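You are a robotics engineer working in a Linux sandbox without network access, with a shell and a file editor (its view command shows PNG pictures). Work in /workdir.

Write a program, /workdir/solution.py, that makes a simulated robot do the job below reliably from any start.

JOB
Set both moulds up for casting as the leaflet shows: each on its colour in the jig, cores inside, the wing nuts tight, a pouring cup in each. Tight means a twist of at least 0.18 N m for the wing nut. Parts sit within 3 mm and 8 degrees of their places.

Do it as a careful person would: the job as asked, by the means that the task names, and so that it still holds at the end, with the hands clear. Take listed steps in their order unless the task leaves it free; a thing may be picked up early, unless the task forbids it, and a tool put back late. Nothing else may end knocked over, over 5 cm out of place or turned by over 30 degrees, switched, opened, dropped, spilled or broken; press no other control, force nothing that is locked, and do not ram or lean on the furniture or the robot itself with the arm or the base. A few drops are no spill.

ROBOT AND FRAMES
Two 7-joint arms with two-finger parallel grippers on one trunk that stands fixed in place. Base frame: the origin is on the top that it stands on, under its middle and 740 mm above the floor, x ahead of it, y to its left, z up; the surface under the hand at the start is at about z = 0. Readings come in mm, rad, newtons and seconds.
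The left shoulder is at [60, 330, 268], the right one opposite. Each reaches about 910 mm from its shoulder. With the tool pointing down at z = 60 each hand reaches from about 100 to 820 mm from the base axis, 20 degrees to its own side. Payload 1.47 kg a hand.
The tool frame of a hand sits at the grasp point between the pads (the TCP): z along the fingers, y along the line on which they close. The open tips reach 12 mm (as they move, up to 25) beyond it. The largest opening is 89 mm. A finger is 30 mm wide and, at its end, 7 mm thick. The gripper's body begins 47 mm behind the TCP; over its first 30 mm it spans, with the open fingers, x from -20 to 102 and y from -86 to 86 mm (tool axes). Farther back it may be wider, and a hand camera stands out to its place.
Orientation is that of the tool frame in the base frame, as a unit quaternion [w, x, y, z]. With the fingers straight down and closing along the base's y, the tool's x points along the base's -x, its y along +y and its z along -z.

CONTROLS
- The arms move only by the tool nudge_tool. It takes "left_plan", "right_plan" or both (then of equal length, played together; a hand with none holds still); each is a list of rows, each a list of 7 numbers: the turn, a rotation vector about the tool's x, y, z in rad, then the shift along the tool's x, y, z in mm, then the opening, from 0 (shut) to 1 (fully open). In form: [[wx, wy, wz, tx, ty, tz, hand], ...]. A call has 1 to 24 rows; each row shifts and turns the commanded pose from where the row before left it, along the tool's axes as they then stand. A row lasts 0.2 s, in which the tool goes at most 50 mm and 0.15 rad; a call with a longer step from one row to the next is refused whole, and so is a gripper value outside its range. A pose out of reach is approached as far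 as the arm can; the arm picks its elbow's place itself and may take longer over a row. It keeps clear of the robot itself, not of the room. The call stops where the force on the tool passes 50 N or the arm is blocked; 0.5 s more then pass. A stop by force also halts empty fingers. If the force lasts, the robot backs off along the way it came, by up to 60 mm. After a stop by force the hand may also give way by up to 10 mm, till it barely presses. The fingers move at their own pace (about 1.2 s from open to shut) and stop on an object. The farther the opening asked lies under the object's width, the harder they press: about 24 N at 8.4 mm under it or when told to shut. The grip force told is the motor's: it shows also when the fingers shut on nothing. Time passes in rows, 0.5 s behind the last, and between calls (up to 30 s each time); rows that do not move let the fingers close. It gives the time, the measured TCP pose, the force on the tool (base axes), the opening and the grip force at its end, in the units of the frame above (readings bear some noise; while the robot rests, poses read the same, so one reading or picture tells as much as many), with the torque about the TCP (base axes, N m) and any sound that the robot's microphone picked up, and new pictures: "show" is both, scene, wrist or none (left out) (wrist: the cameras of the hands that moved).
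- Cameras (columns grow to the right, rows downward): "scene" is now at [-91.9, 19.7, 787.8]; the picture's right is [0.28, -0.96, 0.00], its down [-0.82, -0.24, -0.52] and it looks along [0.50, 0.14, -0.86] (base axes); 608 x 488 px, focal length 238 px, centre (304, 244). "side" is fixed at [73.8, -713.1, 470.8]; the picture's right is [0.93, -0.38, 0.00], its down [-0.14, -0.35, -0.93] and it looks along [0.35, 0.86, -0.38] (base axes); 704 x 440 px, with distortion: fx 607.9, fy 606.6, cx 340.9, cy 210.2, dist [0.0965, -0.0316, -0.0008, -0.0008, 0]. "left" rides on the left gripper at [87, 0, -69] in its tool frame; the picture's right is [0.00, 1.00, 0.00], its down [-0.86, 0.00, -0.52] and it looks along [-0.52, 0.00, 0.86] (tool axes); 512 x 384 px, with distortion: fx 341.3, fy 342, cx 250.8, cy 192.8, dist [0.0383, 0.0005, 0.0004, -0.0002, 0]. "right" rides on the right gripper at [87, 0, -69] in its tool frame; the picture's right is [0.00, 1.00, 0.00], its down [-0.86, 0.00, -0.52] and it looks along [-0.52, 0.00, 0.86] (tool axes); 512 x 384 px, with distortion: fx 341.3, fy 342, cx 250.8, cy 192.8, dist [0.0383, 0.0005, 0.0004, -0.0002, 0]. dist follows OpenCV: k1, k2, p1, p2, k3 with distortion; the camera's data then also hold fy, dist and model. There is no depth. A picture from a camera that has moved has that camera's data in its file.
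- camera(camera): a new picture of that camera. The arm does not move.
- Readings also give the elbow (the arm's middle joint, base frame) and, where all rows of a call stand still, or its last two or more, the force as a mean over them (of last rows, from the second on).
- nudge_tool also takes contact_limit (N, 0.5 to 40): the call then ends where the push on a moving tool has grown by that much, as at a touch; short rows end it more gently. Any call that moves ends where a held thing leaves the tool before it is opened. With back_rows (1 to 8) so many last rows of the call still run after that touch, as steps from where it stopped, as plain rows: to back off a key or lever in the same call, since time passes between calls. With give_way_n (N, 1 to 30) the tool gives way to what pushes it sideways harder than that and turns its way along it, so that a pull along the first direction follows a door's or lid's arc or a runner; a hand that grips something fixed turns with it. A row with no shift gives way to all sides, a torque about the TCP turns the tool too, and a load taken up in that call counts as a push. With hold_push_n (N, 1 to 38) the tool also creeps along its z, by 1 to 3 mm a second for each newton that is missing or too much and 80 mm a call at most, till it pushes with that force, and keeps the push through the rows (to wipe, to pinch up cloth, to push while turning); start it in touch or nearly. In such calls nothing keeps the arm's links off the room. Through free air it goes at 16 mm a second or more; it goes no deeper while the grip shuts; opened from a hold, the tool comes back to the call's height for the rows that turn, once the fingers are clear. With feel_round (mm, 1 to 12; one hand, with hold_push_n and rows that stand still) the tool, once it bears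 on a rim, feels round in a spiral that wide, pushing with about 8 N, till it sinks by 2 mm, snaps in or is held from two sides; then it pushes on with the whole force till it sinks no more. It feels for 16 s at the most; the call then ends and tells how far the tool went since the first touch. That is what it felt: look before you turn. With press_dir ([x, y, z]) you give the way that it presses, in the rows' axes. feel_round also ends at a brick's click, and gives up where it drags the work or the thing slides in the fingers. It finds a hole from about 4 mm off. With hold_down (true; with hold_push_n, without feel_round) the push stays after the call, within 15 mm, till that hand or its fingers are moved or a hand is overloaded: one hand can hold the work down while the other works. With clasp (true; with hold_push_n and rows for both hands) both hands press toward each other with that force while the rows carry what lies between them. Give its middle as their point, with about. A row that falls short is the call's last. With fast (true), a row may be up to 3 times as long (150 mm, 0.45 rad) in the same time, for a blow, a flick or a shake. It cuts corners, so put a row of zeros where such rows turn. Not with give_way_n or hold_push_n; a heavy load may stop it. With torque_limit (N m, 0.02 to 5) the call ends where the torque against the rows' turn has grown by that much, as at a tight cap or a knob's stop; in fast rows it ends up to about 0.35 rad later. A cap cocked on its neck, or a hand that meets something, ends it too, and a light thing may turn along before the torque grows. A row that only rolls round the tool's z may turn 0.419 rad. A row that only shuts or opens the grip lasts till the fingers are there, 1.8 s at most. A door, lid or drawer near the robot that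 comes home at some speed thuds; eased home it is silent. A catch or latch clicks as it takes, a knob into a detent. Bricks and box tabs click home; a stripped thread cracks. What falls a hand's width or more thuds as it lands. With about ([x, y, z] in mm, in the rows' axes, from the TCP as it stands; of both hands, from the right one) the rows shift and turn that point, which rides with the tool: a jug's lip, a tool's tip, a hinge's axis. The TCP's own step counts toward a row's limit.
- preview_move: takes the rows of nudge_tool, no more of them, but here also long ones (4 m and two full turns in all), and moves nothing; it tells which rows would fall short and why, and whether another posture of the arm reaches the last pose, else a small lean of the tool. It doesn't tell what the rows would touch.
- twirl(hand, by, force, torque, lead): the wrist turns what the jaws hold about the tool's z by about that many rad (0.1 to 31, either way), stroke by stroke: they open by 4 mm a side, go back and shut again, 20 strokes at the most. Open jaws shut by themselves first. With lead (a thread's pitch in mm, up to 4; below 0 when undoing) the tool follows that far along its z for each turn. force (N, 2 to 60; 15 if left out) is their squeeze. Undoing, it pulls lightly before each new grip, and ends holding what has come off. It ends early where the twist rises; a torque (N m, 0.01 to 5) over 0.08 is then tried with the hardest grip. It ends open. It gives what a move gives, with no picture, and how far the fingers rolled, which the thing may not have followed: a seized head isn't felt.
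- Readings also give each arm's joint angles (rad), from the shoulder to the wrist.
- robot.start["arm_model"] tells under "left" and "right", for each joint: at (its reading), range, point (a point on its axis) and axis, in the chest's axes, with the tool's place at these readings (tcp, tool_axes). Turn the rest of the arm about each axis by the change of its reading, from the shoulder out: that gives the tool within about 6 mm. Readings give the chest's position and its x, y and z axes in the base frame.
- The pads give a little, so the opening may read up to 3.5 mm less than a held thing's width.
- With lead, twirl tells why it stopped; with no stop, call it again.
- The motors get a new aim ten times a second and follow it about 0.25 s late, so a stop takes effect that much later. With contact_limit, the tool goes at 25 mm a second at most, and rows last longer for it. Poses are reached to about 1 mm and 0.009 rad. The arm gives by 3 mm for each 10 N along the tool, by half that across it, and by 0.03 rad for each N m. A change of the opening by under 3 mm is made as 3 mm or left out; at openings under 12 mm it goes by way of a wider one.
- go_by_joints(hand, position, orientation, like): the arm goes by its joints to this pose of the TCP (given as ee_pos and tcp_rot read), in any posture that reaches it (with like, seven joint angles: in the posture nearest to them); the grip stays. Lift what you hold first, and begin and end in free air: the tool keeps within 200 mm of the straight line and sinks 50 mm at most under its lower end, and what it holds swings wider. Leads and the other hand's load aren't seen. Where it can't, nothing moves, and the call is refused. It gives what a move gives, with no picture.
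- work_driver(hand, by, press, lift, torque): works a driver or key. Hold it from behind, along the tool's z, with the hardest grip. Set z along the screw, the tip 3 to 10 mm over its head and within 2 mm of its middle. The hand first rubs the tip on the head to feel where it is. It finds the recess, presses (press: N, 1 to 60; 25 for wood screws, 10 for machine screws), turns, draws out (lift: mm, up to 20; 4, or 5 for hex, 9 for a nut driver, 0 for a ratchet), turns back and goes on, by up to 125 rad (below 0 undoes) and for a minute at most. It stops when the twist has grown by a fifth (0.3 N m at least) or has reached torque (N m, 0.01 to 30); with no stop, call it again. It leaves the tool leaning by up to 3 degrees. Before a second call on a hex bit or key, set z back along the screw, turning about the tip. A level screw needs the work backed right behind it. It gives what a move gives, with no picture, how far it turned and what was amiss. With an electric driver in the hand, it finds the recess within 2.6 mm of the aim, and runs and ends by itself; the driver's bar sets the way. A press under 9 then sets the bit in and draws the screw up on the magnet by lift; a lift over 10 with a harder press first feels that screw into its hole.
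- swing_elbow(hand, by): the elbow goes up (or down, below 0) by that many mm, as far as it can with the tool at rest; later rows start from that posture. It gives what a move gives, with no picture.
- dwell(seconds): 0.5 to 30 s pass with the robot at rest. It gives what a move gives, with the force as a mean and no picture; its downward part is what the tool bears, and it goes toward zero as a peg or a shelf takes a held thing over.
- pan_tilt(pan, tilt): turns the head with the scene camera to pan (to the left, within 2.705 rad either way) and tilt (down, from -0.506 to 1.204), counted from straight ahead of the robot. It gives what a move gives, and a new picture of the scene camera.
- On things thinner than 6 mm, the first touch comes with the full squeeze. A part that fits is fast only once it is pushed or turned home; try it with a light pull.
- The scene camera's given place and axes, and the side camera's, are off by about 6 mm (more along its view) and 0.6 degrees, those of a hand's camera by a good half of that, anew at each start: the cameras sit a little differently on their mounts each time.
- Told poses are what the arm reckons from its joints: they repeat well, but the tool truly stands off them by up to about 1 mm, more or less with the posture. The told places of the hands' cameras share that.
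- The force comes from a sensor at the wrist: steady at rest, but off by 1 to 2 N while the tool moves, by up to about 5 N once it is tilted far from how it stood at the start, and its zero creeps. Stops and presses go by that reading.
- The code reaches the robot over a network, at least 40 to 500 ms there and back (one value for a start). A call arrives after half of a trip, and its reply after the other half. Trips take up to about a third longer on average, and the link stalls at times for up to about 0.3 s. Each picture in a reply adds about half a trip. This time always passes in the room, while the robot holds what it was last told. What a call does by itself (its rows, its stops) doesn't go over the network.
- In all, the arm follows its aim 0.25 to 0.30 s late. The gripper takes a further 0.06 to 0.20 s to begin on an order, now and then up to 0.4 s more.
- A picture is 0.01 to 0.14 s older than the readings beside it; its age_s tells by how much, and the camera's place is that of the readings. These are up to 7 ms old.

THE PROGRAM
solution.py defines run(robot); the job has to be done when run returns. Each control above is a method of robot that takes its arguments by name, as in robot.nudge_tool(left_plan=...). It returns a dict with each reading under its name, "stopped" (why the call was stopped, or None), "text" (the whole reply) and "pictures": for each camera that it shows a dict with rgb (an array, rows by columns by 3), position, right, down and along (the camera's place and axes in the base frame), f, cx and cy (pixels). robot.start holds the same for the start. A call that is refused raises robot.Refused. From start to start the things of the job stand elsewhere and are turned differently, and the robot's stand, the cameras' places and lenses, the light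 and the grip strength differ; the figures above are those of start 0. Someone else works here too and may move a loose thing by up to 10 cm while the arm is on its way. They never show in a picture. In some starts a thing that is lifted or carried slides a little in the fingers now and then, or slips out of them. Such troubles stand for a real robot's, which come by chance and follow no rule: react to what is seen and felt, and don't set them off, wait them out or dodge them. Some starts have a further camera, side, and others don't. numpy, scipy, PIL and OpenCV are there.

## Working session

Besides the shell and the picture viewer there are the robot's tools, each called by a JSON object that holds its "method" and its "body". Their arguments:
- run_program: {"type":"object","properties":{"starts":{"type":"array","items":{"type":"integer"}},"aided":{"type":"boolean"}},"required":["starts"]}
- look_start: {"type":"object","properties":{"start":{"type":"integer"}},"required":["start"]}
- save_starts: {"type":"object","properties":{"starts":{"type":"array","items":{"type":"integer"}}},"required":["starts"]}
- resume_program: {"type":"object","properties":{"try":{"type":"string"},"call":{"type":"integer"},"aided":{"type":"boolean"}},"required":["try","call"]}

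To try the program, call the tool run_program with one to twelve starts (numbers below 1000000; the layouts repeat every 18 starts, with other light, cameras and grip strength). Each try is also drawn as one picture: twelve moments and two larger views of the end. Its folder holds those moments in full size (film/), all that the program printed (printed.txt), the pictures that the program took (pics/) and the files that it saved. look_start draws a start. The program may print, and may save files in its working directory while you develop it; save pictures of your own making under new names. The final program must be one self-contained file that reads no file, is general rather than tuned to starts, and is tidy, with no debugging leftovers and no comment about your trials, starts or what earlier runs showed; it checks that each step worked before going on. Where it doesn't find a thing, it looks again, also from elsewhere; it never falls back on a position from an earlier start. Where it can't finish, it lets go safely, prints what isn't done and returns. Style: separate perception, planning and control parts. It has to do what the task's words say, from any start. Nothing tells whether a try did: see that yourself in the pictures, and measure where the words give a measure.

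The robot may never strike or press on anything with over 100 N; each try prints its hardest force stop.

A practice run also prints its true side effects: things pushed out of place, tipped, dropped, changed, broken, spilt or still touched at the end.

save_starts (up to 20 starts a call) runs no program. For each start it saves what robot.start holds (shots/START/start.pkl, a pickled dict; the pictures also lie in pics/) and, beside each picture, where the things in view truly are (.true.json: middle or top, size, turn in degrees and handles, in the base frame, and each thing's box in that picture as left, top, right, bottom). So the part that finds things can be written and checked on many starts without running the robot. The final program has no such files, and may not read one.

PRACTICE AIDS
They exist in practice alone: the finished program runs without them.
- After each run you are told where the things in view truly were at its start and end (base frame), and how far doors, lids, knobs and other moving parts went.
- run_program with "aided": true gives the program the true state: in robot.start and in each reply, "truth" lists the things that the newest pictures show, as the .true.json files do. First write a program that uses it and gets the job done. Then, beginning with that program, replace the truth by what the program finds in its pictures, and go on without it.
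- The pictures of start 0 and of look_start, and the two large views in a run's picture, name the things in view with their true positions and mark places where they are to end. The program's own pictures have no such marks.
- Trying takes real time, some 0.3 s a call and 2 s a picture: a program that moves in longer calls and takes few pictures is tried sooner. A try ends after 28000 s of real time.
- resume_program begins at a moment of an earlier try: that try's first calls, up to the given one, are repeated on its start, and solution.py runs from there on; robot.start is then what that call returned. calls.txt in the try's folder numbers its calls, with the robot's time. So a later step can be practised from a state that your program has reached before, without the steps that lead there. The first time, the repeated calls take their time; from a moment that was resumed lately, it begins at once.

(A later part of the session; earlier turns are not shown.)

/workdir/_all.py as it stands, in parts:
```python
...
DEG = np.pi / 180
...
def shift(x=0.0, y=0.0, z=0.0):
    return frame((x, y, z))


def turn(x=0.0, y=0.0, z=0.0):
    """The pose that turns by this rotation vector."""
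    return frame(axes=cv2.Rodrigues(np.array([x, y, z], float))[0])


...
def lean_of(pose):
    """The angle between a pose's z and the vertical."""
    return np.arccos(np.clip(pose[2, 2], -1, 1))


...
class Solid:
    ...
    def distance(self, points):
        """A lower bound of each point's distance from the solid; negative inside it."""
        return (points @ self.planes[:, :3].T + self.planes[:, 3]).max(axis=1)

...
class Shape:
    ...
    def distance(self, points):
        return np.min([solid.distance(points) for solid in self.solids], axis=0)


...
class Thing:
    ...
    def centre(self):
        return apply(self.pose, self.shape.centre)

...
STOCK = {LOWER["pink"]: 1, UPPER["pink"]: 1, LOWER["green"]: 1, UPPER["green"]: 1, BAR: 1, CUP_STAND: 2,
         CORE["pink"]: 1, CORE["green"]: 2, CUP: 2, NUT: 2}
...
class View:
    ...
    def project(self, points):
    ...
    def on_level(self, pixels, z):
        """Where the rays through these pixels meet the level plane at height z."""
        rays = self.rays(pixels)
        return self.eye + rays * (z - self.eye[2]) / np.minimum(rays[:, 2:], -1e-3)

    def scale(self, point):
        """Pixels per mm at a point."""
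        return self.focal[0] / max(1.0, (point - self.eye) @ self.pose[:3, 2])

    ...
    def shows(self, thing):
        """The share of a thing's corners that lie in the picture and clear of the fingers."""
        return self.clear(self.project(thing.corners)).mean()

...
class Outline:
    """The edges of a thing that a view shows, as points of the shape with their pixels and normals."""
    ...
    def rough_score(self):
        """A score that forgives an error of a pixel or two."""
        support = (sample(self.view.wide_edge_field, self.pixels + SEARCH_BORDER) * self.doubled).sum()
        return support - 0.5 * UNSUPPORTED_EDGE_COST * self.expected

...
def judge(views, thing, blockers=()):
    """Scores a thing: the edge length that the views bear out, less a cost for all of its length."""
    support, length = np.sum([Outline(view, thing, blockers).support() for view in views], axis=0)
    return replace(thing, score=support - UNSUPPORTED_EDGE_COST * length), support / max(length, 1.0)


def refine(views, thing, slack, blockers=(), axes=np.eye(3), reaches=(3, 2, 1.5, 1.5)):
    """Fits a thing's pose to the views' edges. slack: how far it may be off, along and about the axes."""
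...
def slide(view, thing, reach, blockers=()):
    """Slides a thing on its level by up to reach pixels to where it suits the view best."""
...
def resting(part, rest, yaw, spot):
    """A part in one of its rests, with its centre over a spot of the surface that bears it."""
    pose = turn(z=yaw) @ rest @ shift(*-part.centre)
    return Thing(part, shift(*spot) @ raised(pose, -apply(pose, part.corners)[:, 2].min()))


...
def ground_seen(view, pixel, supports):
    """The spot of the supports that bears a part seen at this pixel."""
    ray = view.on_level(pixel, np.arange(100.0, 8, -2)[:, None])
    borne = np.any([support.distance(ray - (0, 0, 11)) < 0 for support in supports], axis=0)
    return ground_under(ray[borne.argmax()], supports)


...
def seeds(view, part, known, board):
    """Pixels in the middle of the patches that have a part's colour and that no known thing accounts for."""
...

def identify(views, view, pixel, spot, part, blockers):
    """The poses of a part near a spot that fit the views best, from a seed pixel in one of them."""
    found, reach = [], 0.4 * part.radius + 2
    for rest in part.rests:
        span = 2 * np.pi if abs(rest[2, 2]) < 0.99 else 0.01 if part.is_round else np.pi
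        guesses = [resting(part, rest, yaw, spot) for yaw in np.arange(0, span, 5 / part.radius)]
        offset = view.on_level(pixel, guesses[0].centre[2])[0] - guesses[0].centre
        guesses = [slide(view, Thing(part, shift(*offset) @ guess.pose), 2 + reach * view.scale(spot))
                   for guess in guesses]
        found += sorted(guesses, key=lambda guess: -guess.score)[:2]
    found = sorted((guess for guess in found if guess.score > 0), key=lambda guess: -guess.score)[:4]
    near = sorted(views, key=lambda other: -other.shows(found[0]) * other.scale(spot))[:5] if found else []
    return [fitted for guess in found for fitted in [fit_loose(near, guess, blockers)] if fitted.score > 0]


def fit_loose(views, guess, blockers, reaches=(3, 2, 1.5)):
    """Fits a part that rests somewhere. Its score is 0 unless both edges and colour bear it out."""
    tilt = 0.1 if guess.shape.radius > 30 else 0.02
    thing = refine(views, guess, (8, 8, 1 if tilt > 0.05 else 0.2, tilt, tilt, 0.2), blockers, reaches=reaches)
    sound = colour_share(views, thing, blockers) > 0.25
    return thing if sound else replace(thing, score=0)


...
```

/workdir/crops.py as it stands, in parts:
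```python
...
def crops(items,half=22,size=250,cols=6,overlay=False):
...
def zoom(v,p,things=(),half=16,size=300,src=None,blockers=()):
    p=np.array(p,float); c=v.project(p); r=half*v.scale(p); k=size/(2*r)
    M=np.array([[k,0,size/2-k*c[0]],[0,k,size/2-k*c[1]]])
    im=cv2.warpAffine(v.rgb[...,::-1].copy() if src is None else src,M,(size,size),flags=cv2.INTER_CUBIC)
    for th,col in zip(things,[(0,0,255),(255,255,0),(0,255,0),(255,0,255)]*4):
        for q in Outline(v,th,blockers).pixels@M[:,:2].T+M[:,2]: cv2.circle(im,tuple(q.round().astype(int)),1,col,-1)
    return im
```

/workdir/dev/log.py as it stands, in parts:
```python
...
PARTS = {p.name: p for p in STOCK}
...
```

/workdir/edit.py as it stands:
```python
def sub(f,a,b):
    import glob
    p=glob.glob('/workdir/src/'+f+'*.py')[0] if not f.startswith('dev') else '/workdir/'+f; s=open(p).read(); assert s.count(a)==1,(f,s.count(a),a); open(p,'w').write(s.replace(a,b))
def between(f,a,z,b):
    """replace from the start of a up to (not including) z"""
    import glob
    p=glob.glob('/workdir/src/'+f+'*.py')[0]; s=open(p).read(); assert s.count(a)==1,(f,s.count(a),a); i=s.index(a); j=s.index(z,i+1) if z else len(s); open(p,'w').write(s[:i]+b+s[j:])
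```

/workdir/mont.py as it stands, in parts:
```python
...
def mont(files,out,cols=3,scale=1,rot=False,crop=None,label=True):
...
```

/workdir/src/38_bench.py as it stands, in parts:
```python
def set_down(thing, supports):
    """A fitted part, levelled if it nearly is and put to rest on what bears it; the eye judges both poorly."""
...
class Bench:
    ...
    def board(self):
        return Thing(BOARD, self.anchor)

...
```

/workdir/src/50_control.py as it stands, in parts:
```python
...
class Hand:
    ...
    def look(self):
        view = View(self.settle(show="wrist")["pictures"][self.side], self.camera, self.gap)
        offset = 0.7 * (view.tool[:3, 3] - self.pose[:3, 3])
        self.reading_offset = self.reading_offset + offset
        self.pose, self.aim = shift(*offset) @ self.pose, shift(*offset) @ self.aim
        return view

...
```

```bash
cd /workdir && cat crops.py; for s in 45 46 49; do grep -A14 DROP runs/031_start$s/log.txt | tail -15 | cut -c1-200; echo; done
```

```text
from replay import *
def crops(items,half=22,size=250,cols=6,overlay=False):
    ims=[]
    for run,n,p in items:
        v,b,held,d=look(run,n)
        if p is None: p=held.moved(v.tool).centre
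        p=np.array(p,float); c=v.project(p); r=half*v.scale(p); k=size/(2*r)
        M=np.array([[k,0,size/2-k*c[0]],[0,k,size/2-k*c[1]]])
        im=cv2.warpAffine(v.rgb[...,::-1].copy(),M,(size,size),flags=cv2.INTER_CUBIC)
        cv2.putText(im,f'{run[:3]}:{n}',(3,12),0,0.4,(255,255,0),1); ims.append(im)
    mont(ims,'m1.png',cols=cols)
def zoom(v,p,things=(),half=16,size=300,src=None,blockers=()):
    p=np.array(p,float); c=v.project(p); r=half*v.scale(p); k=size/(2*r)
    M=np.array([[k,0,size/2-k*c[0]],[0,k,size/2-k*c[1]]])
    im=cv2.warpAffine(v.rgb[...,::-1].copy() if src is None else src,M,(size,size),flags=cv2.INTER_CUBIC)
    for th,col in zip(things,[(0,0,255),(255,255,0),(0,255,0),(255,0,255)]*4):
        for q in Outline(v,th,blockers).pixels@M[:,:2].T+M[:,2]: cv2.circle(im,tuple(q.round().astype(int)),1,col,-1)
    return im
DROP pouring cup 140 [369.99 127.76 167.23]
SETBACK the pouring cup slipped out of the fingers
@741 t=1278 SEAT pouring cup
  look115
  jig [-0.1   0.12 -1.1 ] 0.53
  seated [ 0.3   0.26 -0.06] [ 0.26 -0.16 -0.01] 0.12 0.0
  look116
  jig [-0.39  0.29 -0.88] 0.58
  seated [-4.67  4.34 -0.01] [ 0.53  0.84 -0.03] 0.11 0.0
  look117
  jig [ 0.02 -0.01 -0.69] 0.51
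  seated [5.04 4.62 0.03] [ 0.38 -0.67  0.01] 0.12 0.0
  look118
  jig [-0.57 -0.07 -1.2 ] 0.62
  seated [-2.88  7.84  0.02] [ 0.26  0.29 -0.01] 0.15 0.0

DROP lower pink mould half 50 [310.57 -71.52 126.9 ]
SETBACK the lower pink mould half slipped out of the fingers
@139 t=258 SEAT lower pink mould half
  look033
  jig [-0.59  0.37 -0.31] 0.68
  seated [-0.04  0.52 -1.22] [ 0.62 -1.52 -0.19] 0.19 0.77
  look034
  jig [-0.59  0.16 -0.8 ] 0.63
  seated [ 5.2  -2.89 -0.45] [-0.86 -1.35  0.23] 0.2 0.93
  look035
  jig [-0.8   0.31 -0.73] 0.72
  seated [ 6.4  -5.78 -0.77] [-0.2  -0.82  0.2 ] 0.21 0.93
  look036
  jig [-0.52  0.02 -0.43] 0.58
  seated [ 6.34 -0.23 -0.08] [ 4.44 -0.26 -0.15] 0.23 0.92

DROP clamp bar 30 [359.25 113.7  117.7 ]
SETBACK the clamp bar slipped out of the fingers
@361 t=624 SEAT clamp bar
  look072
  jig [ 0.2  -0.43 -0.26] 0.58
  seated [-6.95  1.54  0.1 ] [0.47 1.51 0.8 ] -0.02 0.02
  look073
  jig [-0.45 -0.3  -1.2 ] 0.6
  seated [-1.77 11.01  1.25] [ 2.32 -0.4  -0.16] 0.03 0.02
  look074
  jig [-0.47 -0.11 -0.6 ] 0.57
  seated [ 2.92 -0.08 -0.07] [ 0.06 -0.4  -0.26] 0.02 0.03
  look075
  jig [-0.38  0.06 -1.04] 0.59
  seated [ 3.3   8.96 -0.11] [-0.04  0.5   0.32] 0.02 0.02
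```

```bash
cd /workdir && rm -f m1.png && python - <<'E'
from crops import *
crops([('031_start45',n,(350,95,40)) for n in (116,119,120)]+[('031_start46',n,(325,-20,40)) for n in (34,35,36)]+[('031_start49',n,(380,116,20)) for n in (73,76,77)],half=85,size=400,cols=3)
E
```

```text
(no output)
```

View /workdir/m1.png

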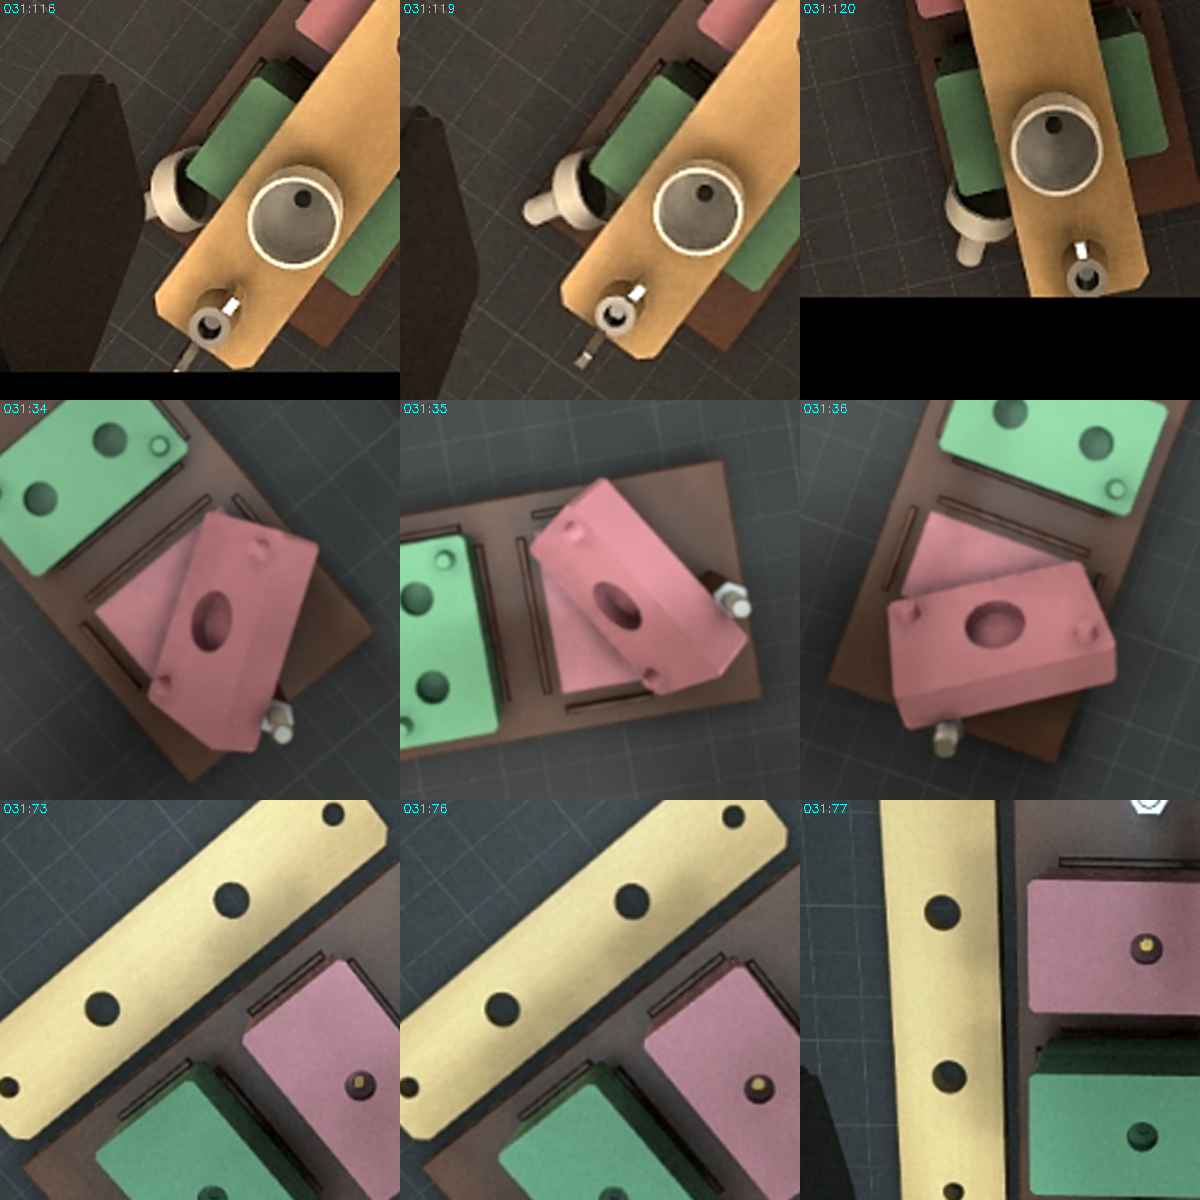

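```bash
cd /workdir && grep -A40 DROP runs/031_start46/log.txt | grep 'look\|found\|SETB\|@' | tr '\n' ' ' | cut -c1-600; echo; grep -A60 'DROP pouring' runs/031_start45/log.txt | grep 'look\|found\|SETB\|@\|confirm' | tr '\n' ' ' | cut -c1-1500; echo; grep -A60 'DROP clamp' runs/031_start49/log.txt | grep 'look\|found\|SETB\|@\|confirm' | tr '\n' ' ' | cut -c1-700
python - <<'E'
from edit import *
between('36','def identify(views','def fit_loose','''def slid_guesses(view, pixel, spot, part, rest):
    """The part in one rest at every yaw, each slid to where it suits the view round a pixel; the best first."""
    span = 2 * np.pi if abs(rest[2, 2]) < 0.99 else 0.01 if part.is_round else np.pi
    guesses = [resting(part, rest, yaw, spot) for yaw in np.arange(0, span, 5 / part.radius)]
    offset = view.on_level(pixel, guesses[0].centre[2])[0] - guesses[0].centre
    reach = 2 + (0.4 * part.radius + 2) * view.scale(spot)
    return ranked(slide(view, guess.moved(shift(*offset)), reach) for guess in guesses)


def ranked(things):
    return sorted(things, key=lambda thing: -thing.score)


def best_views(views, thing):
    return sorted(views, key=lambda view: -view.shows(thing) * view.scale(thing.centre))[:5]


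def identify(views, view, pixel, spot, part, blockers):
    """The poses of a part at rest near a spot that fit the views best, from a seed pixel in one of them."""
    found = ranked(guess for rest in part.rests for guess in slid_guesses(view, pixel, spot, part, rest)[:2])
    found = [guess for guess in found[:4] if guess.score > 0]
    return [fit_loose(best_views(views, found[0]), guess, blockers) for guess in found]


def identify_tumbled(views, view, pixel, spot, part, blockers):
    """Like identify, for a part that may lie or lean in any way and at any height."""
    def at_best_height(guess):
        centres = view.on_level(view.project(guess.centre), guess.centre[2] + np.arange(-24.0, 25, 4)[:, None])
        moved = [guess.moved(shift(*centre - guess.centre)) for centre in centres]
        return ranked(replace(each, score=sum(Outline(other, each).rough_score() for other in near)) for each in moved)[0]

    found = ranked(guess for tilt in part.tilts for guess in slid_guesses(view, pixel, spot, part, tilt)[:2])[:24]
    near = best_views(views, found[0])
    found = ranked(at_best_height(guess) for guess in found if guess.score > 0)[:8]
    found = [refine(near, guess, (8, 8, 8, 0.2, 0.2, 0.2), blockers, reaches=(8, 6, 4, 3)) for guess in found]
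    return [fit_loose(near, guess, blockers) for guess in found]


''')
E
cat > t_tu.py <<'E'
from crops import *
import time,sys
def tilts(part):
    step=15*DEG
    out=[]
    for lean in np.arange(0,np.pi+0.01,step):
        n=1 if part.is_round else max(1,round(np.pi*np.sin(lean)/step))
        out+=[turn(y=lean)@turn(z=np.pi*k/n) for k in range(n)]
    return out
for p in STOCK: p.tilts=tilts(p)
run,name=sys.argv[1:3]; ns=list(map(int,sys.argv[3:])); part=PARTS[name]
L=[look(run,n) for n in ns]; views=[l[0] for l in L]; b=L[-1][1]
known=[*b.set_up,*b.furniture,*[t for t in b.loose if t.shape is not part]]
print(len(part.tilts)); allf=[]
for v in views:
    for px in seeds(v,part,known,b.board):
        spot=ground_seen(v,px,b.supports); t0=time.time()
        if b.board.distance(spot[None])[0]>170: continue
        f=ranked(identify_tumbled(views,v,px,spot,part,known)); allf+=f
        print(px.round(),spot.round(),round(time.time()-t0,1),[(t.centre.round().tolist(),round(lean_of(t.pose)/DEG),round(t.score)) for t in f[:4]])
t=ranked(allf)[0]; print(set_down(t,b.supports).centre-t.centre,judge(views,t,known)[1])
mont([zoom(v,t.centre,[t],half=1.4*part.radius,size=400,blockers=known) for v in views],'m1.png',cols=3)
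E
rm -f m1.png; python t_tu.py 031_start46 "lower pink mould half" 37 38 39
```

```text
SETBACK the lower pink mould half slipped out of the fingers @139 t=258 SEAT lower pink mould half   look033   look034   look035   look036   look037   look038   found []   look039   found []   look040   look041   look042   look043   look044   look045   found []   look046   look047   look048   look049   look050   look051   found [] SETBACK no lower pink mould half is to be seen @206 t=363 SEAT lower pink mould half   look052   look053   look054   look055   look056 

SETBACK the pouring cup slipped out of the fingers @741 t=1278 SEAT pouring cup   look115   look116   look117   look118   look119   look120   found [('pouring c', 362, 105, 34, 70, 121), ('pouring c', 403, -278, 30, 179, 20), ('pouring c', 308, 155, 21, 71, 3)] SETBACK neither hand has a way to take the pouring cup @761 t=1337 SEAT pouring cup   look121   look122   found [('pouring c', 362, 105, 34, 70, 86)] SETBACK neither hand has a way to take the pouring cup @770 t=1379 SEAT pouring cup   look123   look124   found [('pouring c', 362, 105, 34, 70, 33)]   look125   found [('pouring c', 362, 105, 34, 69, 50), ('pouring c', 205, 298, 25, 90, 18), ('pouring c', 284, 117, 21, 70, 4)]   look126   look127   look128   look129   look130   look131   found [('pouring c', 362, 105, 35, 69, 63)]   look132   look133   look134   look135   look136   look137   found [('pouring c', 362, 105, 34, 69, 63)] SETBACK neither hand has a way to take the pouring cup @823 t=1486 SEAT pouring cup   look138   look139   found [('pouring c', 361, 107, 34, 69, 13), ('pouring c', 312, -58, 96, 89, 8)]   look140   found [('pouring c', 362, 107, 34, 69, 18), ('pouring c', 312, -58, 96, 89, 8)]   look141   look142   look143   look144   look145   look146   found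 [('pouring c', 362, 107, 34, 69, 18)]   look147   look148   look149 

SETBACK the clamp bar slipped out of the fingers @361 t=624 SEAT clamp bar   look072   look073   look074   look075   look076   look077   found [('clamp bar', 403, 115, 14, 1, 865)] SETBACK neither hand has a way to take the clamp bar @381 t=664 SEAT clamp bar   look078   look079   found [('clamp bar', 403, 114, 14, 3, 334)] SETBACK neither hand has a way to take the clamp bar @390 t=686 SEAT clamp bar   look080   look081   found [('clamp bar', 403, 114, 14, 4, 135)]   look082   found [('clamp bar', 403, 115, 13, 4, 204)]   look083   look084   look085   look086   look087   look088   found [('clamp bar', 403, 115, 14, 0, 204)]   look089   look090   look091   look092   look093   look094   found
92
[274. 258.] [322. -51.  23.] 12.9 [([328.0, -32.0, 53.0], 55, 550), ([328.0, -32.0, 53.0], 55, 550), ([328.0, -32.0, 53.0], 55, 550), ([328.0, -32.0, 53.0], 55, 550)]
[293. 246.] [318. -50.  23.] 15.0 [([328.0, -32.0, 53.0], 55, 550), ([328.0, -32.0, 53.0], 55, 550), ([328.0, -32.0, 53.0], 55, 550), ([328.0, -32.0, 53.0], 55, 550)]
[254. 278.] [329. -50.  23.] 14.0 [([328.0, -32.0, 53.0], 55, 550), ([328.0, -32.0, 53.0], 55, 550), ([328.0, -32.0, 53.0], 55, 550), ([328.0, -32.0, 53.0], 55, 550)]
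[ 0.    0.   -0.96] 0.6677946294805401
```

```bash
cd /workdir; ls; wc -l src/*; cat build.py; cat edit.py; cat lg
```

```text
_all.py
a.txt
b.txt
build.py
crops.py
dataset.py
dev
edit.py
lg
lib.py
m1.png
m2.png
mont.py
pics
replay.py
runs
shots
solution.py
src
src_bak3
src_bak4
start0
t_bias.py
t_cal.py
t_cal2.py
t_cal3.py
t_cav.py
t_ch.py
t_close.py
t_col.py
t_det.py
t_dims.py
t_geo.py
t_geo2.py
t_jig.py
t_jig2.py
t_jig3.py
t_lf.py
t_off.py
t_plan.py
t_scale.py
t_seed.py
t_small.py
t_tr.py
t_tu.py
t_x.py
t_y.py
t_z.py
truth.py
   17 src/00_head.py
  232 src/10_geometry.py
  154 src/20_models.py
  294 src/30_vision.py
   30 src/35_scene.py
  175 src/36_parts.py
  198 src/38_bench.py
  261 src/40_planning.py
  128 src/50_control.py
  423 src/55_work.py
   70 src/60_job.py
 1982 total
"""python build.py [dev names] [resume=runs/NNN_startS/stateN.pkl]; no arguments: the final file."""
import sys,glob,re,os
src=''.join(open(f).read() for f in sorted(glob.glob('/workdir/src/[0-9]*.py')))
if len(sys.argv)==1: src=re.sub(r'(?m)^.*\b(LOG|CHECKPOINT|STEPS_FOR_LOG)\(.*\n','',src)
for name in sys.argv[1:]:
    if name.startswith('resume='):
        run,n=name[7:].split(':'); f=glob.glob(f'/workdir/runs/{run}/state{n}.pkl'); assert len(f)==1,f
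        src+=f'\nRESUME = {f[0]!r}\n'; print(f[0])
    else: src+=open(f'/workdir/dev/{name}.py').read()
open('/workdir/solution.py','w').write(src)
compile(src,'solution.py','exec')
def sub(f,a,b):
    import glob
    p=glob.glob('/workdir/src/'+f+'*.py')[0] if not f.startswith('dev') else '/workdir/'+f; s=open(p).read(); assert s.count(a)==1,(f,s.count(a),a); open(p,'w').write(s.replace(a,b))
def between(f,a,z,b):
    """replace from the start of a up to (not including) z"""
    import glob
    p=glob.glob('/workdir/src/'+f+'*.py')[0]; s=open(p).read(); assert s.count(a)==1,(f,s.count(a),a); i=s.index(a); j=s.index(z,i+1) if z else len(s); open(p,'w').write(s[:i]+b+s[j:])
#!/bin/bash
# lg RUNPREFIX [width]
for d in /workdir/runs/$1*; do echo "== $(basename $d)"; grep -v '^  look' $d/log.txt | cut -c1-${2:-190}; cat $d/printed.txt | tail -8; done
```

```bash
cd /workdir; cat src/00_head* src/10_geometry* src/20_models*
```

```text
"""Sets two moulds up for casting in the jig, in the order of the leaflet.

Lengths are in mm and angles in rad. A pose is a 4 x 4 matrix in the base frame.
The sections are: geometry, models, perception, planning, control and the job.
"""
import itertools
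from collections import Counter
from dataclasses import dataclass, field, replace
from functools import cached_property, lru_cache, partial

import cv2
import numpy as np
from scipy.ndimage import map_coordinates
from scipy.optimize import least_squares
from scipy.spatial import ConvexHull
from scipy.spatial.transform import Rotation


# ----------------------------------------------------------------------------
# Geometry
# ----------------------------------------------------------------------------

DEG = np.pi / 180
inverse = np.linalg.inv
norm = np.linalg.norm


def frame(position=(0, 0, 0), axes=np.eye(3)):
    pose = np.eye(4)
    pose[:3, :3], pose[:3, 3] = axes, position
    return pose


def shift(x=0.0, y=0.0, z=0.0):
    return frame((x, y, z))


def turn(x=0.0, y=0.0, z=0.0):
    """The pose that turns by this rotation vector."""
    return frame(axes=cv2.Rodrigues(np.array([x, y, z], float))[0])


def turn_of(pose):
    return Rotation.from_matrix(pose[:3, :3]).as_rotvec()


def yaw_of(pose):
    return np.arctan2(pose[1, 0] - pose[0, 1], pose[0, 0] + pose[1, 1])


def lean_of(pose):
    """The angle between a pose's z and the vertical."""
    return np.arccos(np.clip(pose[2, 2], -1, 1))


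def apply(pose, points):
    return np.asarray(points, float) @ pose[:3, :3].T + pose[:3, 3]


def at(pose, position):
    return frame(position, pose[:3, :3])


def raised(pose, height):
    return shift(z=height) @ pose


def blend(start, end, share):
    step = turn(*share * turn_of(inverse(start) @ end))
    return at(start @ step, start[:3, 3] + share * (end[:3, 3] - start[:3, 3]))


def apart(first, second):
    """The distance and the angle between two poses."""
    step = inverse(first) @ second
    return norm(step[:3, 3]), norm(turn_of(step))


def flat_distance(first, second):
    return norm(np.subtract(first[:2], second[:2]))


class Edges:
    """Points along edges, with each one's direction, length and the two faces that meet there."""

    def __init__(self, table):
        self.table = table
        self.points, self.tangents = table[:, 0:3], table[:, 3:6]
        self.face_a, self.face_b, self.lengths = table[:, 6:9], table[:, 9:12], table[:, 12]
        self.sharp = table[:, 13] > 0

    @staticmethod
    def along(start, end, face_a, face_b, sharp, spacing):
        length = norm(end - start)
        count = max(1, round(length / spacing))
        points = start + np.outer((np.arange(count) + 0.5) / count, end - start)
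        rest = np.r_[(end - start) / length, face_a, face_b, length / count, sharp]
        return np.c_[points, np.tile(rest, (count, 1))]

    def moved(self, pose):
        turned = [vectors @ pose[:3, :3].T for vectors in (self.tangents, self.face_a, self.face_b)]
        return Edges(np.hstack([apply(pose, self.points), *turned, self.table[:, 12:]]))

    def __getitem__(self, chosen):
        return Edges(self.table[chosen])

    def __len__(self):
        return len(self.table)


class Solid:
    """The convex hull of some corners."""

    def __init__(self, corners, spacing=2.5):
        self.hull = ConvexHull(np.asarray(corners, float))
        self.corners = self.hull.points[self.hull.vertices]
        self.planes = np.unique(self.hull.equations.round(5), axis=0)
        self.spacing = spacing

    @cached_property
    def edges(self):
        hull, tables = self.hull, []
        for face, neighbours in enumerate(hull.neighbors):
            for other in neighbours[neighbours > face]:
                face_a, face_b = hull.equations[[face, other], :3]
                if face_a @ face_b < np.cos(DEG):
                    ends = hull.points[np.intersect1d(hull.simplices[face], hull.simplices[other])]
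                    sharp = face_a @ face_b < np.cos(25 * DEG)
                    tables.append(Edges.along(*ends, face_a, face_b, sharp, self.spacing))
        return Edges(np.vstack(tables))

    def distance(self, points):
        """A lower bound of each point's distance from the solid; negative inside it."""
        return (points @ self.planes[:, :3].T + self.planes[:, 3]).max(axis=1)

    def hides(self, points, eye, margin=-0.3):
        """Which of the points the solid, grown by the margin, hides from the eye."""
        start = points @ self.planes[:, :3].T + self.planes[:, 3] - margin
        end = self.planes[:, :3] @ eye + self.planes[:, 3] - margin
        crossing = start / np.where(start == end, 1e-9, start - end)
        enters = np.where(start > 0, np.where(end < 0, crossing, 2), 0).max(axis=1)
        leaves = np.where((start <= 0) & (end > 0), crossing, 1).min(axis=1)
        return enters < leaves


def ring(radius, z, x=0.0, y=0.0, sides=28):
    angles = np.arange(sides) * 2 * np.pi / sides
    return np.c_[x + radius * np.cos(angles), y + radius * np.sin(angles), np.full(sides, z)]


def rectangle(length, width, z, x=0.0, y=0.0):
    signs = ((1, 1), (-1, 1), (-1, -1), (1, -1))
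    return np.array([(x + i * length / 2, y + j * width / 2, z) for i, j in signs])


def lathe(profile, x=0.0, y=0.0, sides=28, spacing=2.5):
    """A round solid from its (radius, height) pairs."""
    return Solid(np.vstack([ring(radius, z, x, y, sides) for radius, z in profile]), spacing)


def box(xs, ys, zs, spacing=2.5):
    return Solid(list(itertools.product(xs, ys, zs)), spacing)


def slab(length, width, height, bevel):
    """A block with bevelled corners that stands on z = 0."""
    sizes = ((length, width - 2 * bevel), (length - 2 * bevel, width))
    return Solid(np.vstack([rectangle(*size, z) for size in sizes for z in (0, height)]))


def marking(corners, facing=1):
    """The edge of a hole or of a coloured patch in a level face that looks up (1) or down (-1)."""
    face = np.array([0, 0, facing])
    sides = zip(corners, np.roll(corners, -1, axis=0))
    return np.vstack([Edges.along(start, end, face, face, True, 2.5) for start, end in sides])


class Shape:
    """A rigid body made of convex solids and of markings on their faces; it may have one colour all over."""

    def __init__(self, solids, markings=(), colour=None):
        self.solids, self.markings, self.colour = solids, list(markings), colour
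        self.corners = np.vstack([solid.corners for solid in solids])
        self.centre = (self.corners.min(axis=0) + self.corners.max(axis=0)) / 2
        self.radius = norm(self.corners - self.centre, axis=1).max()

    @cached_property
    def edges(self):
        return Edges(np.vstack([solid.edges.table for solid in self.solids] + self.markings))

    @cached_property
    def skin(self):
        """Points on the surface, for clearance checks."""
        return np.vstack([self.corners, self.edges.points])

    def distance(self, points):
        return np.min([solid.distance(points) for solid in self.solids], axis=0)


@dataclass(eq=False, frozen=True)
class Thing:
    """A shape at a pose; the score tells how well the pictures bear it out."""
    shape: Shape
    pose: np.ndarray = field(default_factory=frame)
    score: float = 0.0

    @cached_property
    def centre(self):
        return apply(self.pose, self.shape.centre)

    @cached_property
    def corners(self):
        return apply(self.pose, self.shape.corners)

    @cached_property
    def skin(self):
        return apply(self.pose, self.shape.skin)

    @cached_property
    def bounds(self):
        return self.corners.min(axis=0), self.corners.max(axis=0)

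    def moved(self, motion):
        return replace(self, pose=motion @ self.pose)

    def distance(self, points):
        return self.shape.distance(apply(inverse(self.pose), points))

    def hides(self, points, eye, margin=-0.3):
        points, eye = apply(inverse(self.pose), points), apply(inverse(self.pose), eye)
        return np.any([solid.hides(points, eye, margin) for solid in self.shape.solids], axis=0)


def merged(things):
    """One shape made of several things."""
    return Shape([Solid(apply(thing.pose, solid.corners)) for thing in things for solid in thing.shape.solids],
                 [Edges(table).moved(thing.pose).table for thing in things for table in thing.shape.markings])


def clearance(movers, obstacles, enough):
    """The least distance between two sets of things, or `enough` if it is more."""
    least = enough
    for pair in itertools.product(movers, obstacles):
        for first, second in (pair, pair[::-1]):
            low, high = second.bounds[0] - enough, second.bounds[1] + enough
            if (first.bounds[1] > low).all() and (first.bounds[0] < high).all():
                near = first.skin[((first.skin > low) & (first.skin < high)).all(axis=1)]
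                least = min(least, second.distance(near).min(initial=enough))
    return least

# ----------------------------------------------------------------------------
# Models of the parts, the jig and the hand
# ----------------------------------------------------------------------------

BOARD_THICKNESS = 9.0
PLATE_THICKNESS = 14.0
PATCH_THICKNESS = 0.4
HALF_HEIGHT = 20.0
BAR_THICKNESS = 10.0
MOULD_OFFSET = 36.0
STUD_OFFSET = 90.0
STUD_HEIGHT = 57.0
THREAD_LEAD = 1.25
CAVITY_DEPTH = 8.0
CUP_SINKS = 15.5
CAVITIES = {"pink": [(12.4, 0.0)], "green": [(7.4, 19.0), (7.4, -19.0)]}
PINS = ((33, -15), (-33, 15))


@dataclass(frozen=True, eq=False)
class Grip:
    """A pair of opposite faces: their distance, their (x, z) points, and the turn about z that lays them across y."""
    width: float
    contacts: np.ndarray
    yaw: float = 0.0


def face_points(xs, zs):
    return np.array([(x, 0, z) for x in xs for z in np.arange(zs[0], zs[1] + 0.1, 0.5)])


class Part(Shape):
    """A kind of loose part. Its frame sits under its middle, as it stands in the finished set-up.

    rests: the other ways in which it can lie. safe_lean: from how far it falls back onto its foot.
    is_soft: whether a grip squashes it.
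    """

    def __init__(self, name, colour, solids, markings=(), grips=(), rests=(), safe_lean=0.0,
                 is_round=False, is_soft=False):
        super().__init__(solids, markings, colour)
        self.name, self.grips, self.is_round, self.is_soft = name, grips, is_round, is_soft
        self.rests, self.safe_lean = [frame(), *rests], safe_lean
        self.spins = [turn(z=yaw * DEG) for yaw in range(0, 360, 15 if is_round else 180)]


def mould_half(colour, lower):
    solids = [slab(84, 48, HALF_HEIGHT, 2)]
    if lower:
        solids += [lathe([(4.5, HALF_HEIGHT), (2.8, HALF_HEIGHT + 5)], *xy, sides=16) for xy in PINS]
        holes = [marking(ring(radius, HALF_HEIGHT, x)) for radius, x in CAVITIES[colour]]
    else:
        holes = [marking(ring(5.8, HALF_HEIGHT))]
        holes += [marking(ring(radius, 0, x), -1) for radius, x in CAVITIES[colour]]
        holes += [marking(ring(4.5, 0, *xy), -1) for xy in PINS]
    grips = [Grip(48, face_points(range(-38, 39, 4), (0, HALF_HEIGHT)))]
    return Part(f"{'lower' if lower else 'upper'} {colour} mould half", colour, solids, holes, grips, is_soft=True)


def core(size, radius, safe_lean):
    body = lathe([(radius - 0.8, 0), (radius, 0.8), (radius, 15.8), (radius - 2.4, 19)])
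    return Part(f"{size} brass core", "brass", [body], grips=[Grip(2 * radius, face_points([0], (1, 16)))],
                is_round=True, rests=[turn(y=90 * DEG)], safe_lean=safe_lean)


def clamp_bar():
    holes = [marking(ring(radius, z, side * x), facing)
             for radius, x in ((4.9, STUD_OFFSET), (7.7, MOULD_OFFSET))
             for side in (1, -1) for z, facing in ((BAR_THICKNESS, 1), (0, -1))]
    grips = [Grip(46, face_points(range(-96, 97, 4), (0, BAR_THICKNESS)))]
    return Part("clamp bar", "wood", [slab(208, 45.8, BAR_THICKNESS, 5)], holes, grips)


def wing_nut():
    wing = ((7, 2), (18.8, 10.5), (18.5, 21), (13, 21), (7, 11))
    wings = [Solid([(side * x, y, z) for x, z in wing for y in (-1.7, 1.7)], 1.8) for side in (1, -1)]
    bore = [marking(ring(4.35, 11.6)), marking(ring(4.35, 0), -1)]
    grips = [Grip(17.4, face_points([0], (0, 11.5))), Grip(38, face_points([0], (12, 21)), 90 * DEG)]
    return Part("wing nut", "grey", [lathe([(8.9, 0), (7.5, 11.6)]), *wings], bore, grips,
                rests=[turn(x=98 * DEG)], safe_lean=24 * DEG)


def pouring_cup():
    stem, bowl = lathe([(4, 0), (5.2, 1.5), (5.2, 18)]), lathe([(5.2, 18), (16, 29), (16, 41)])
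    return Part("pouring cup", "grey", [stem, bowl], [marking(ring(14.5, 41))], [Grip(32, face_points([0], (29, 41)))],
                is_round=True, is_soft=True, rests=[turn(y=69.5 * DEG), turn(y=90 * DEG), turn(y=180 * DEG)])


LOWER = {colour: mould_half(colour, True) for colour in CAVITIES}
UPPER = {colour: mould_half(colour, False) for colour in CAVITIES}
CORE = {"pink": core("large", 11.9, 28 * DEG), "green": core("small", 6.9, 19 * DEG)}
BAR, NUT, CUP = clamp_bar(), wing_nut(), pouring_cup()
CUP_STAND = Part("cup stand", "wood", [box((-15, 15), (-15, 15), (0, 12))], [marking(ring(6, 12))])
STOCK = {LOWER["pink"]: 1, UPPER["pink"]: 1, LOWER["green"]: 1, UPPER["green"]: 1, BAR: 1, CUP_STAND: 2,
         CORE["pink"]: 1, CORE["green"]: 2, CUP: 2, NUT: 2}

# The jig's frame sits on the middle of its plate; its y points from the pink patch to the green one.
SIDE_OF = {"green": 1, "pink": -1}
PATCHES = [marking(rectangle(74, 40, PATCH_THICKNESS, y=side * MOULD_OFFSET)) for side in (1, -1)]
POSTS = [solid for y in (STUD_OFFSET, -STUD_OFFSET)
         for solid in (lathe([(7, 0), (7, 40.4)], y=y, sides=6),
                       lathe([(4, 40.4), (4, STUD_HEIGHT - 1), (3.1, STUD_HEIGHT)], y=y, sides=16))]
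PLATE = Solid(np.vstack([rectangle(108.3, 208.2, 0), rectangle(109.6, 209.6, -PLATE_THICKNESS)]))
JIG = Shape([PLATE, *POSTS], PATCHES)
JIG_PIECES = [Shape([PLATE], colour="brown"), Shape(POSTS, colour="grey"),
              *(Shape([Solid(np.vstack([rectangle(74, 40, z, y=side * MOULD_OFFSET) for z in (0, PATCH_THICKNESS)]))],
                      colour=colour) for colour, side in SIDE_OF.items())]

JIG_HEIGHT = BOARD_THICKNESS + PLATE_THICKNESS
BOARD = Shape([box((-135, 185), (-400, 400), (-JIG_HEIGHT, -PLATE_THICKNESS), 8)])
TABLE = Shape([box((-1200, 1200), (-1200, 1200), (-100, -JIG_HEIGHT), 1000)])

# The leaflet's frame sits on the middle of its sheet's lower edge, a little above the table; it leans back along x.
LEAFLET_WIDTH, LEAFLET_SLOPE, LEAFLET_LIFT = 420.0, 30 * DEG, 4.5
LEAFLET = Shape([Solid([(x, side * LEAFLET_WIDTH / 2, z) for side in (1, -1) for x, z in (
    (0, -LEAFLET_LIFT), (0, 0), (260 * np.tan(LEAFLET_SLOPE), 260), (193, -LEAFLET_LIFT))], 6)])

ROBOT_FOOT = Shape([lathe([(64, 0), (64, 16)], sides=16, spacing=10),
                    lathe([(48, 0), (48, 330)], sides=16, spacing=15)])

FULL_GAP = 88.8
TOOL_DOWN = turn(y=np.pi)
CAMERA_MOUNT = frame((86.7, 0, -69.4), turn(y=-31.2 * DEG)[:3, :3] @ turn(z=90 * DEG)[:3, :3])


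def tip_depth(gap):
    """How far the finger tips reach beyond the TCP; they swing on 55 mm links."""
    return np.sqrt(55 ** 2 - (gap / 2 - 8.9) ** 2) - 30.0


@lru_cache(maxsize=None)
def finger_shape(gap):
    """Both fingers with their links, in the tool's frame."""
    pieces = (
        [(12.5, 0, 0), (15, 0, 2.5), (15, 0, 38), (12.5, 7, 0), (15, 7, 2.5), (15, 7, 38)],
        [(8, 0, 9), (8, 13.5, 9), (8, 0, 42), (8, 13.5, 42)],
        [(14, 4, 40), (14, 14, 40), (14, 31, 57), (14, 31, 68), (14, 4, 68)],
        [(7, 31, 57), (7, 49, 77), (7, 20, 95), (7, 20, 65)],
    )
    tip = tip_depth(gap)
    return Shape([Solid([(front * x, side * (gap / 2 + out), tip - back)
                         for x, out, back in piece for front in (1, -1)], 4)
                  for piece in pieces for side in (1, -1)])


HAND_BODY = Shape([
    Solid(np.vstack([rectangle(48, 100, -47), rectangle(66, 100, -110), ring(38, -150, sides=12)]), 12),
    lathe([(45, -150), (50, -280)], sides=12, spacing=20),
    Solid([(x, y, z) for x, z in ((95, -50), (111, -72), (90, -84), (75, -62)) for y in (-14, 14)], 8),
    Solid([(x, y, z) for x, z in ((88, -80), (76, -70), (36, -112), (36, -100)) for y in (-6, 6)], 12),
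    box((-58, -30), (-20, 20), (-122, -82), 10),
])
```

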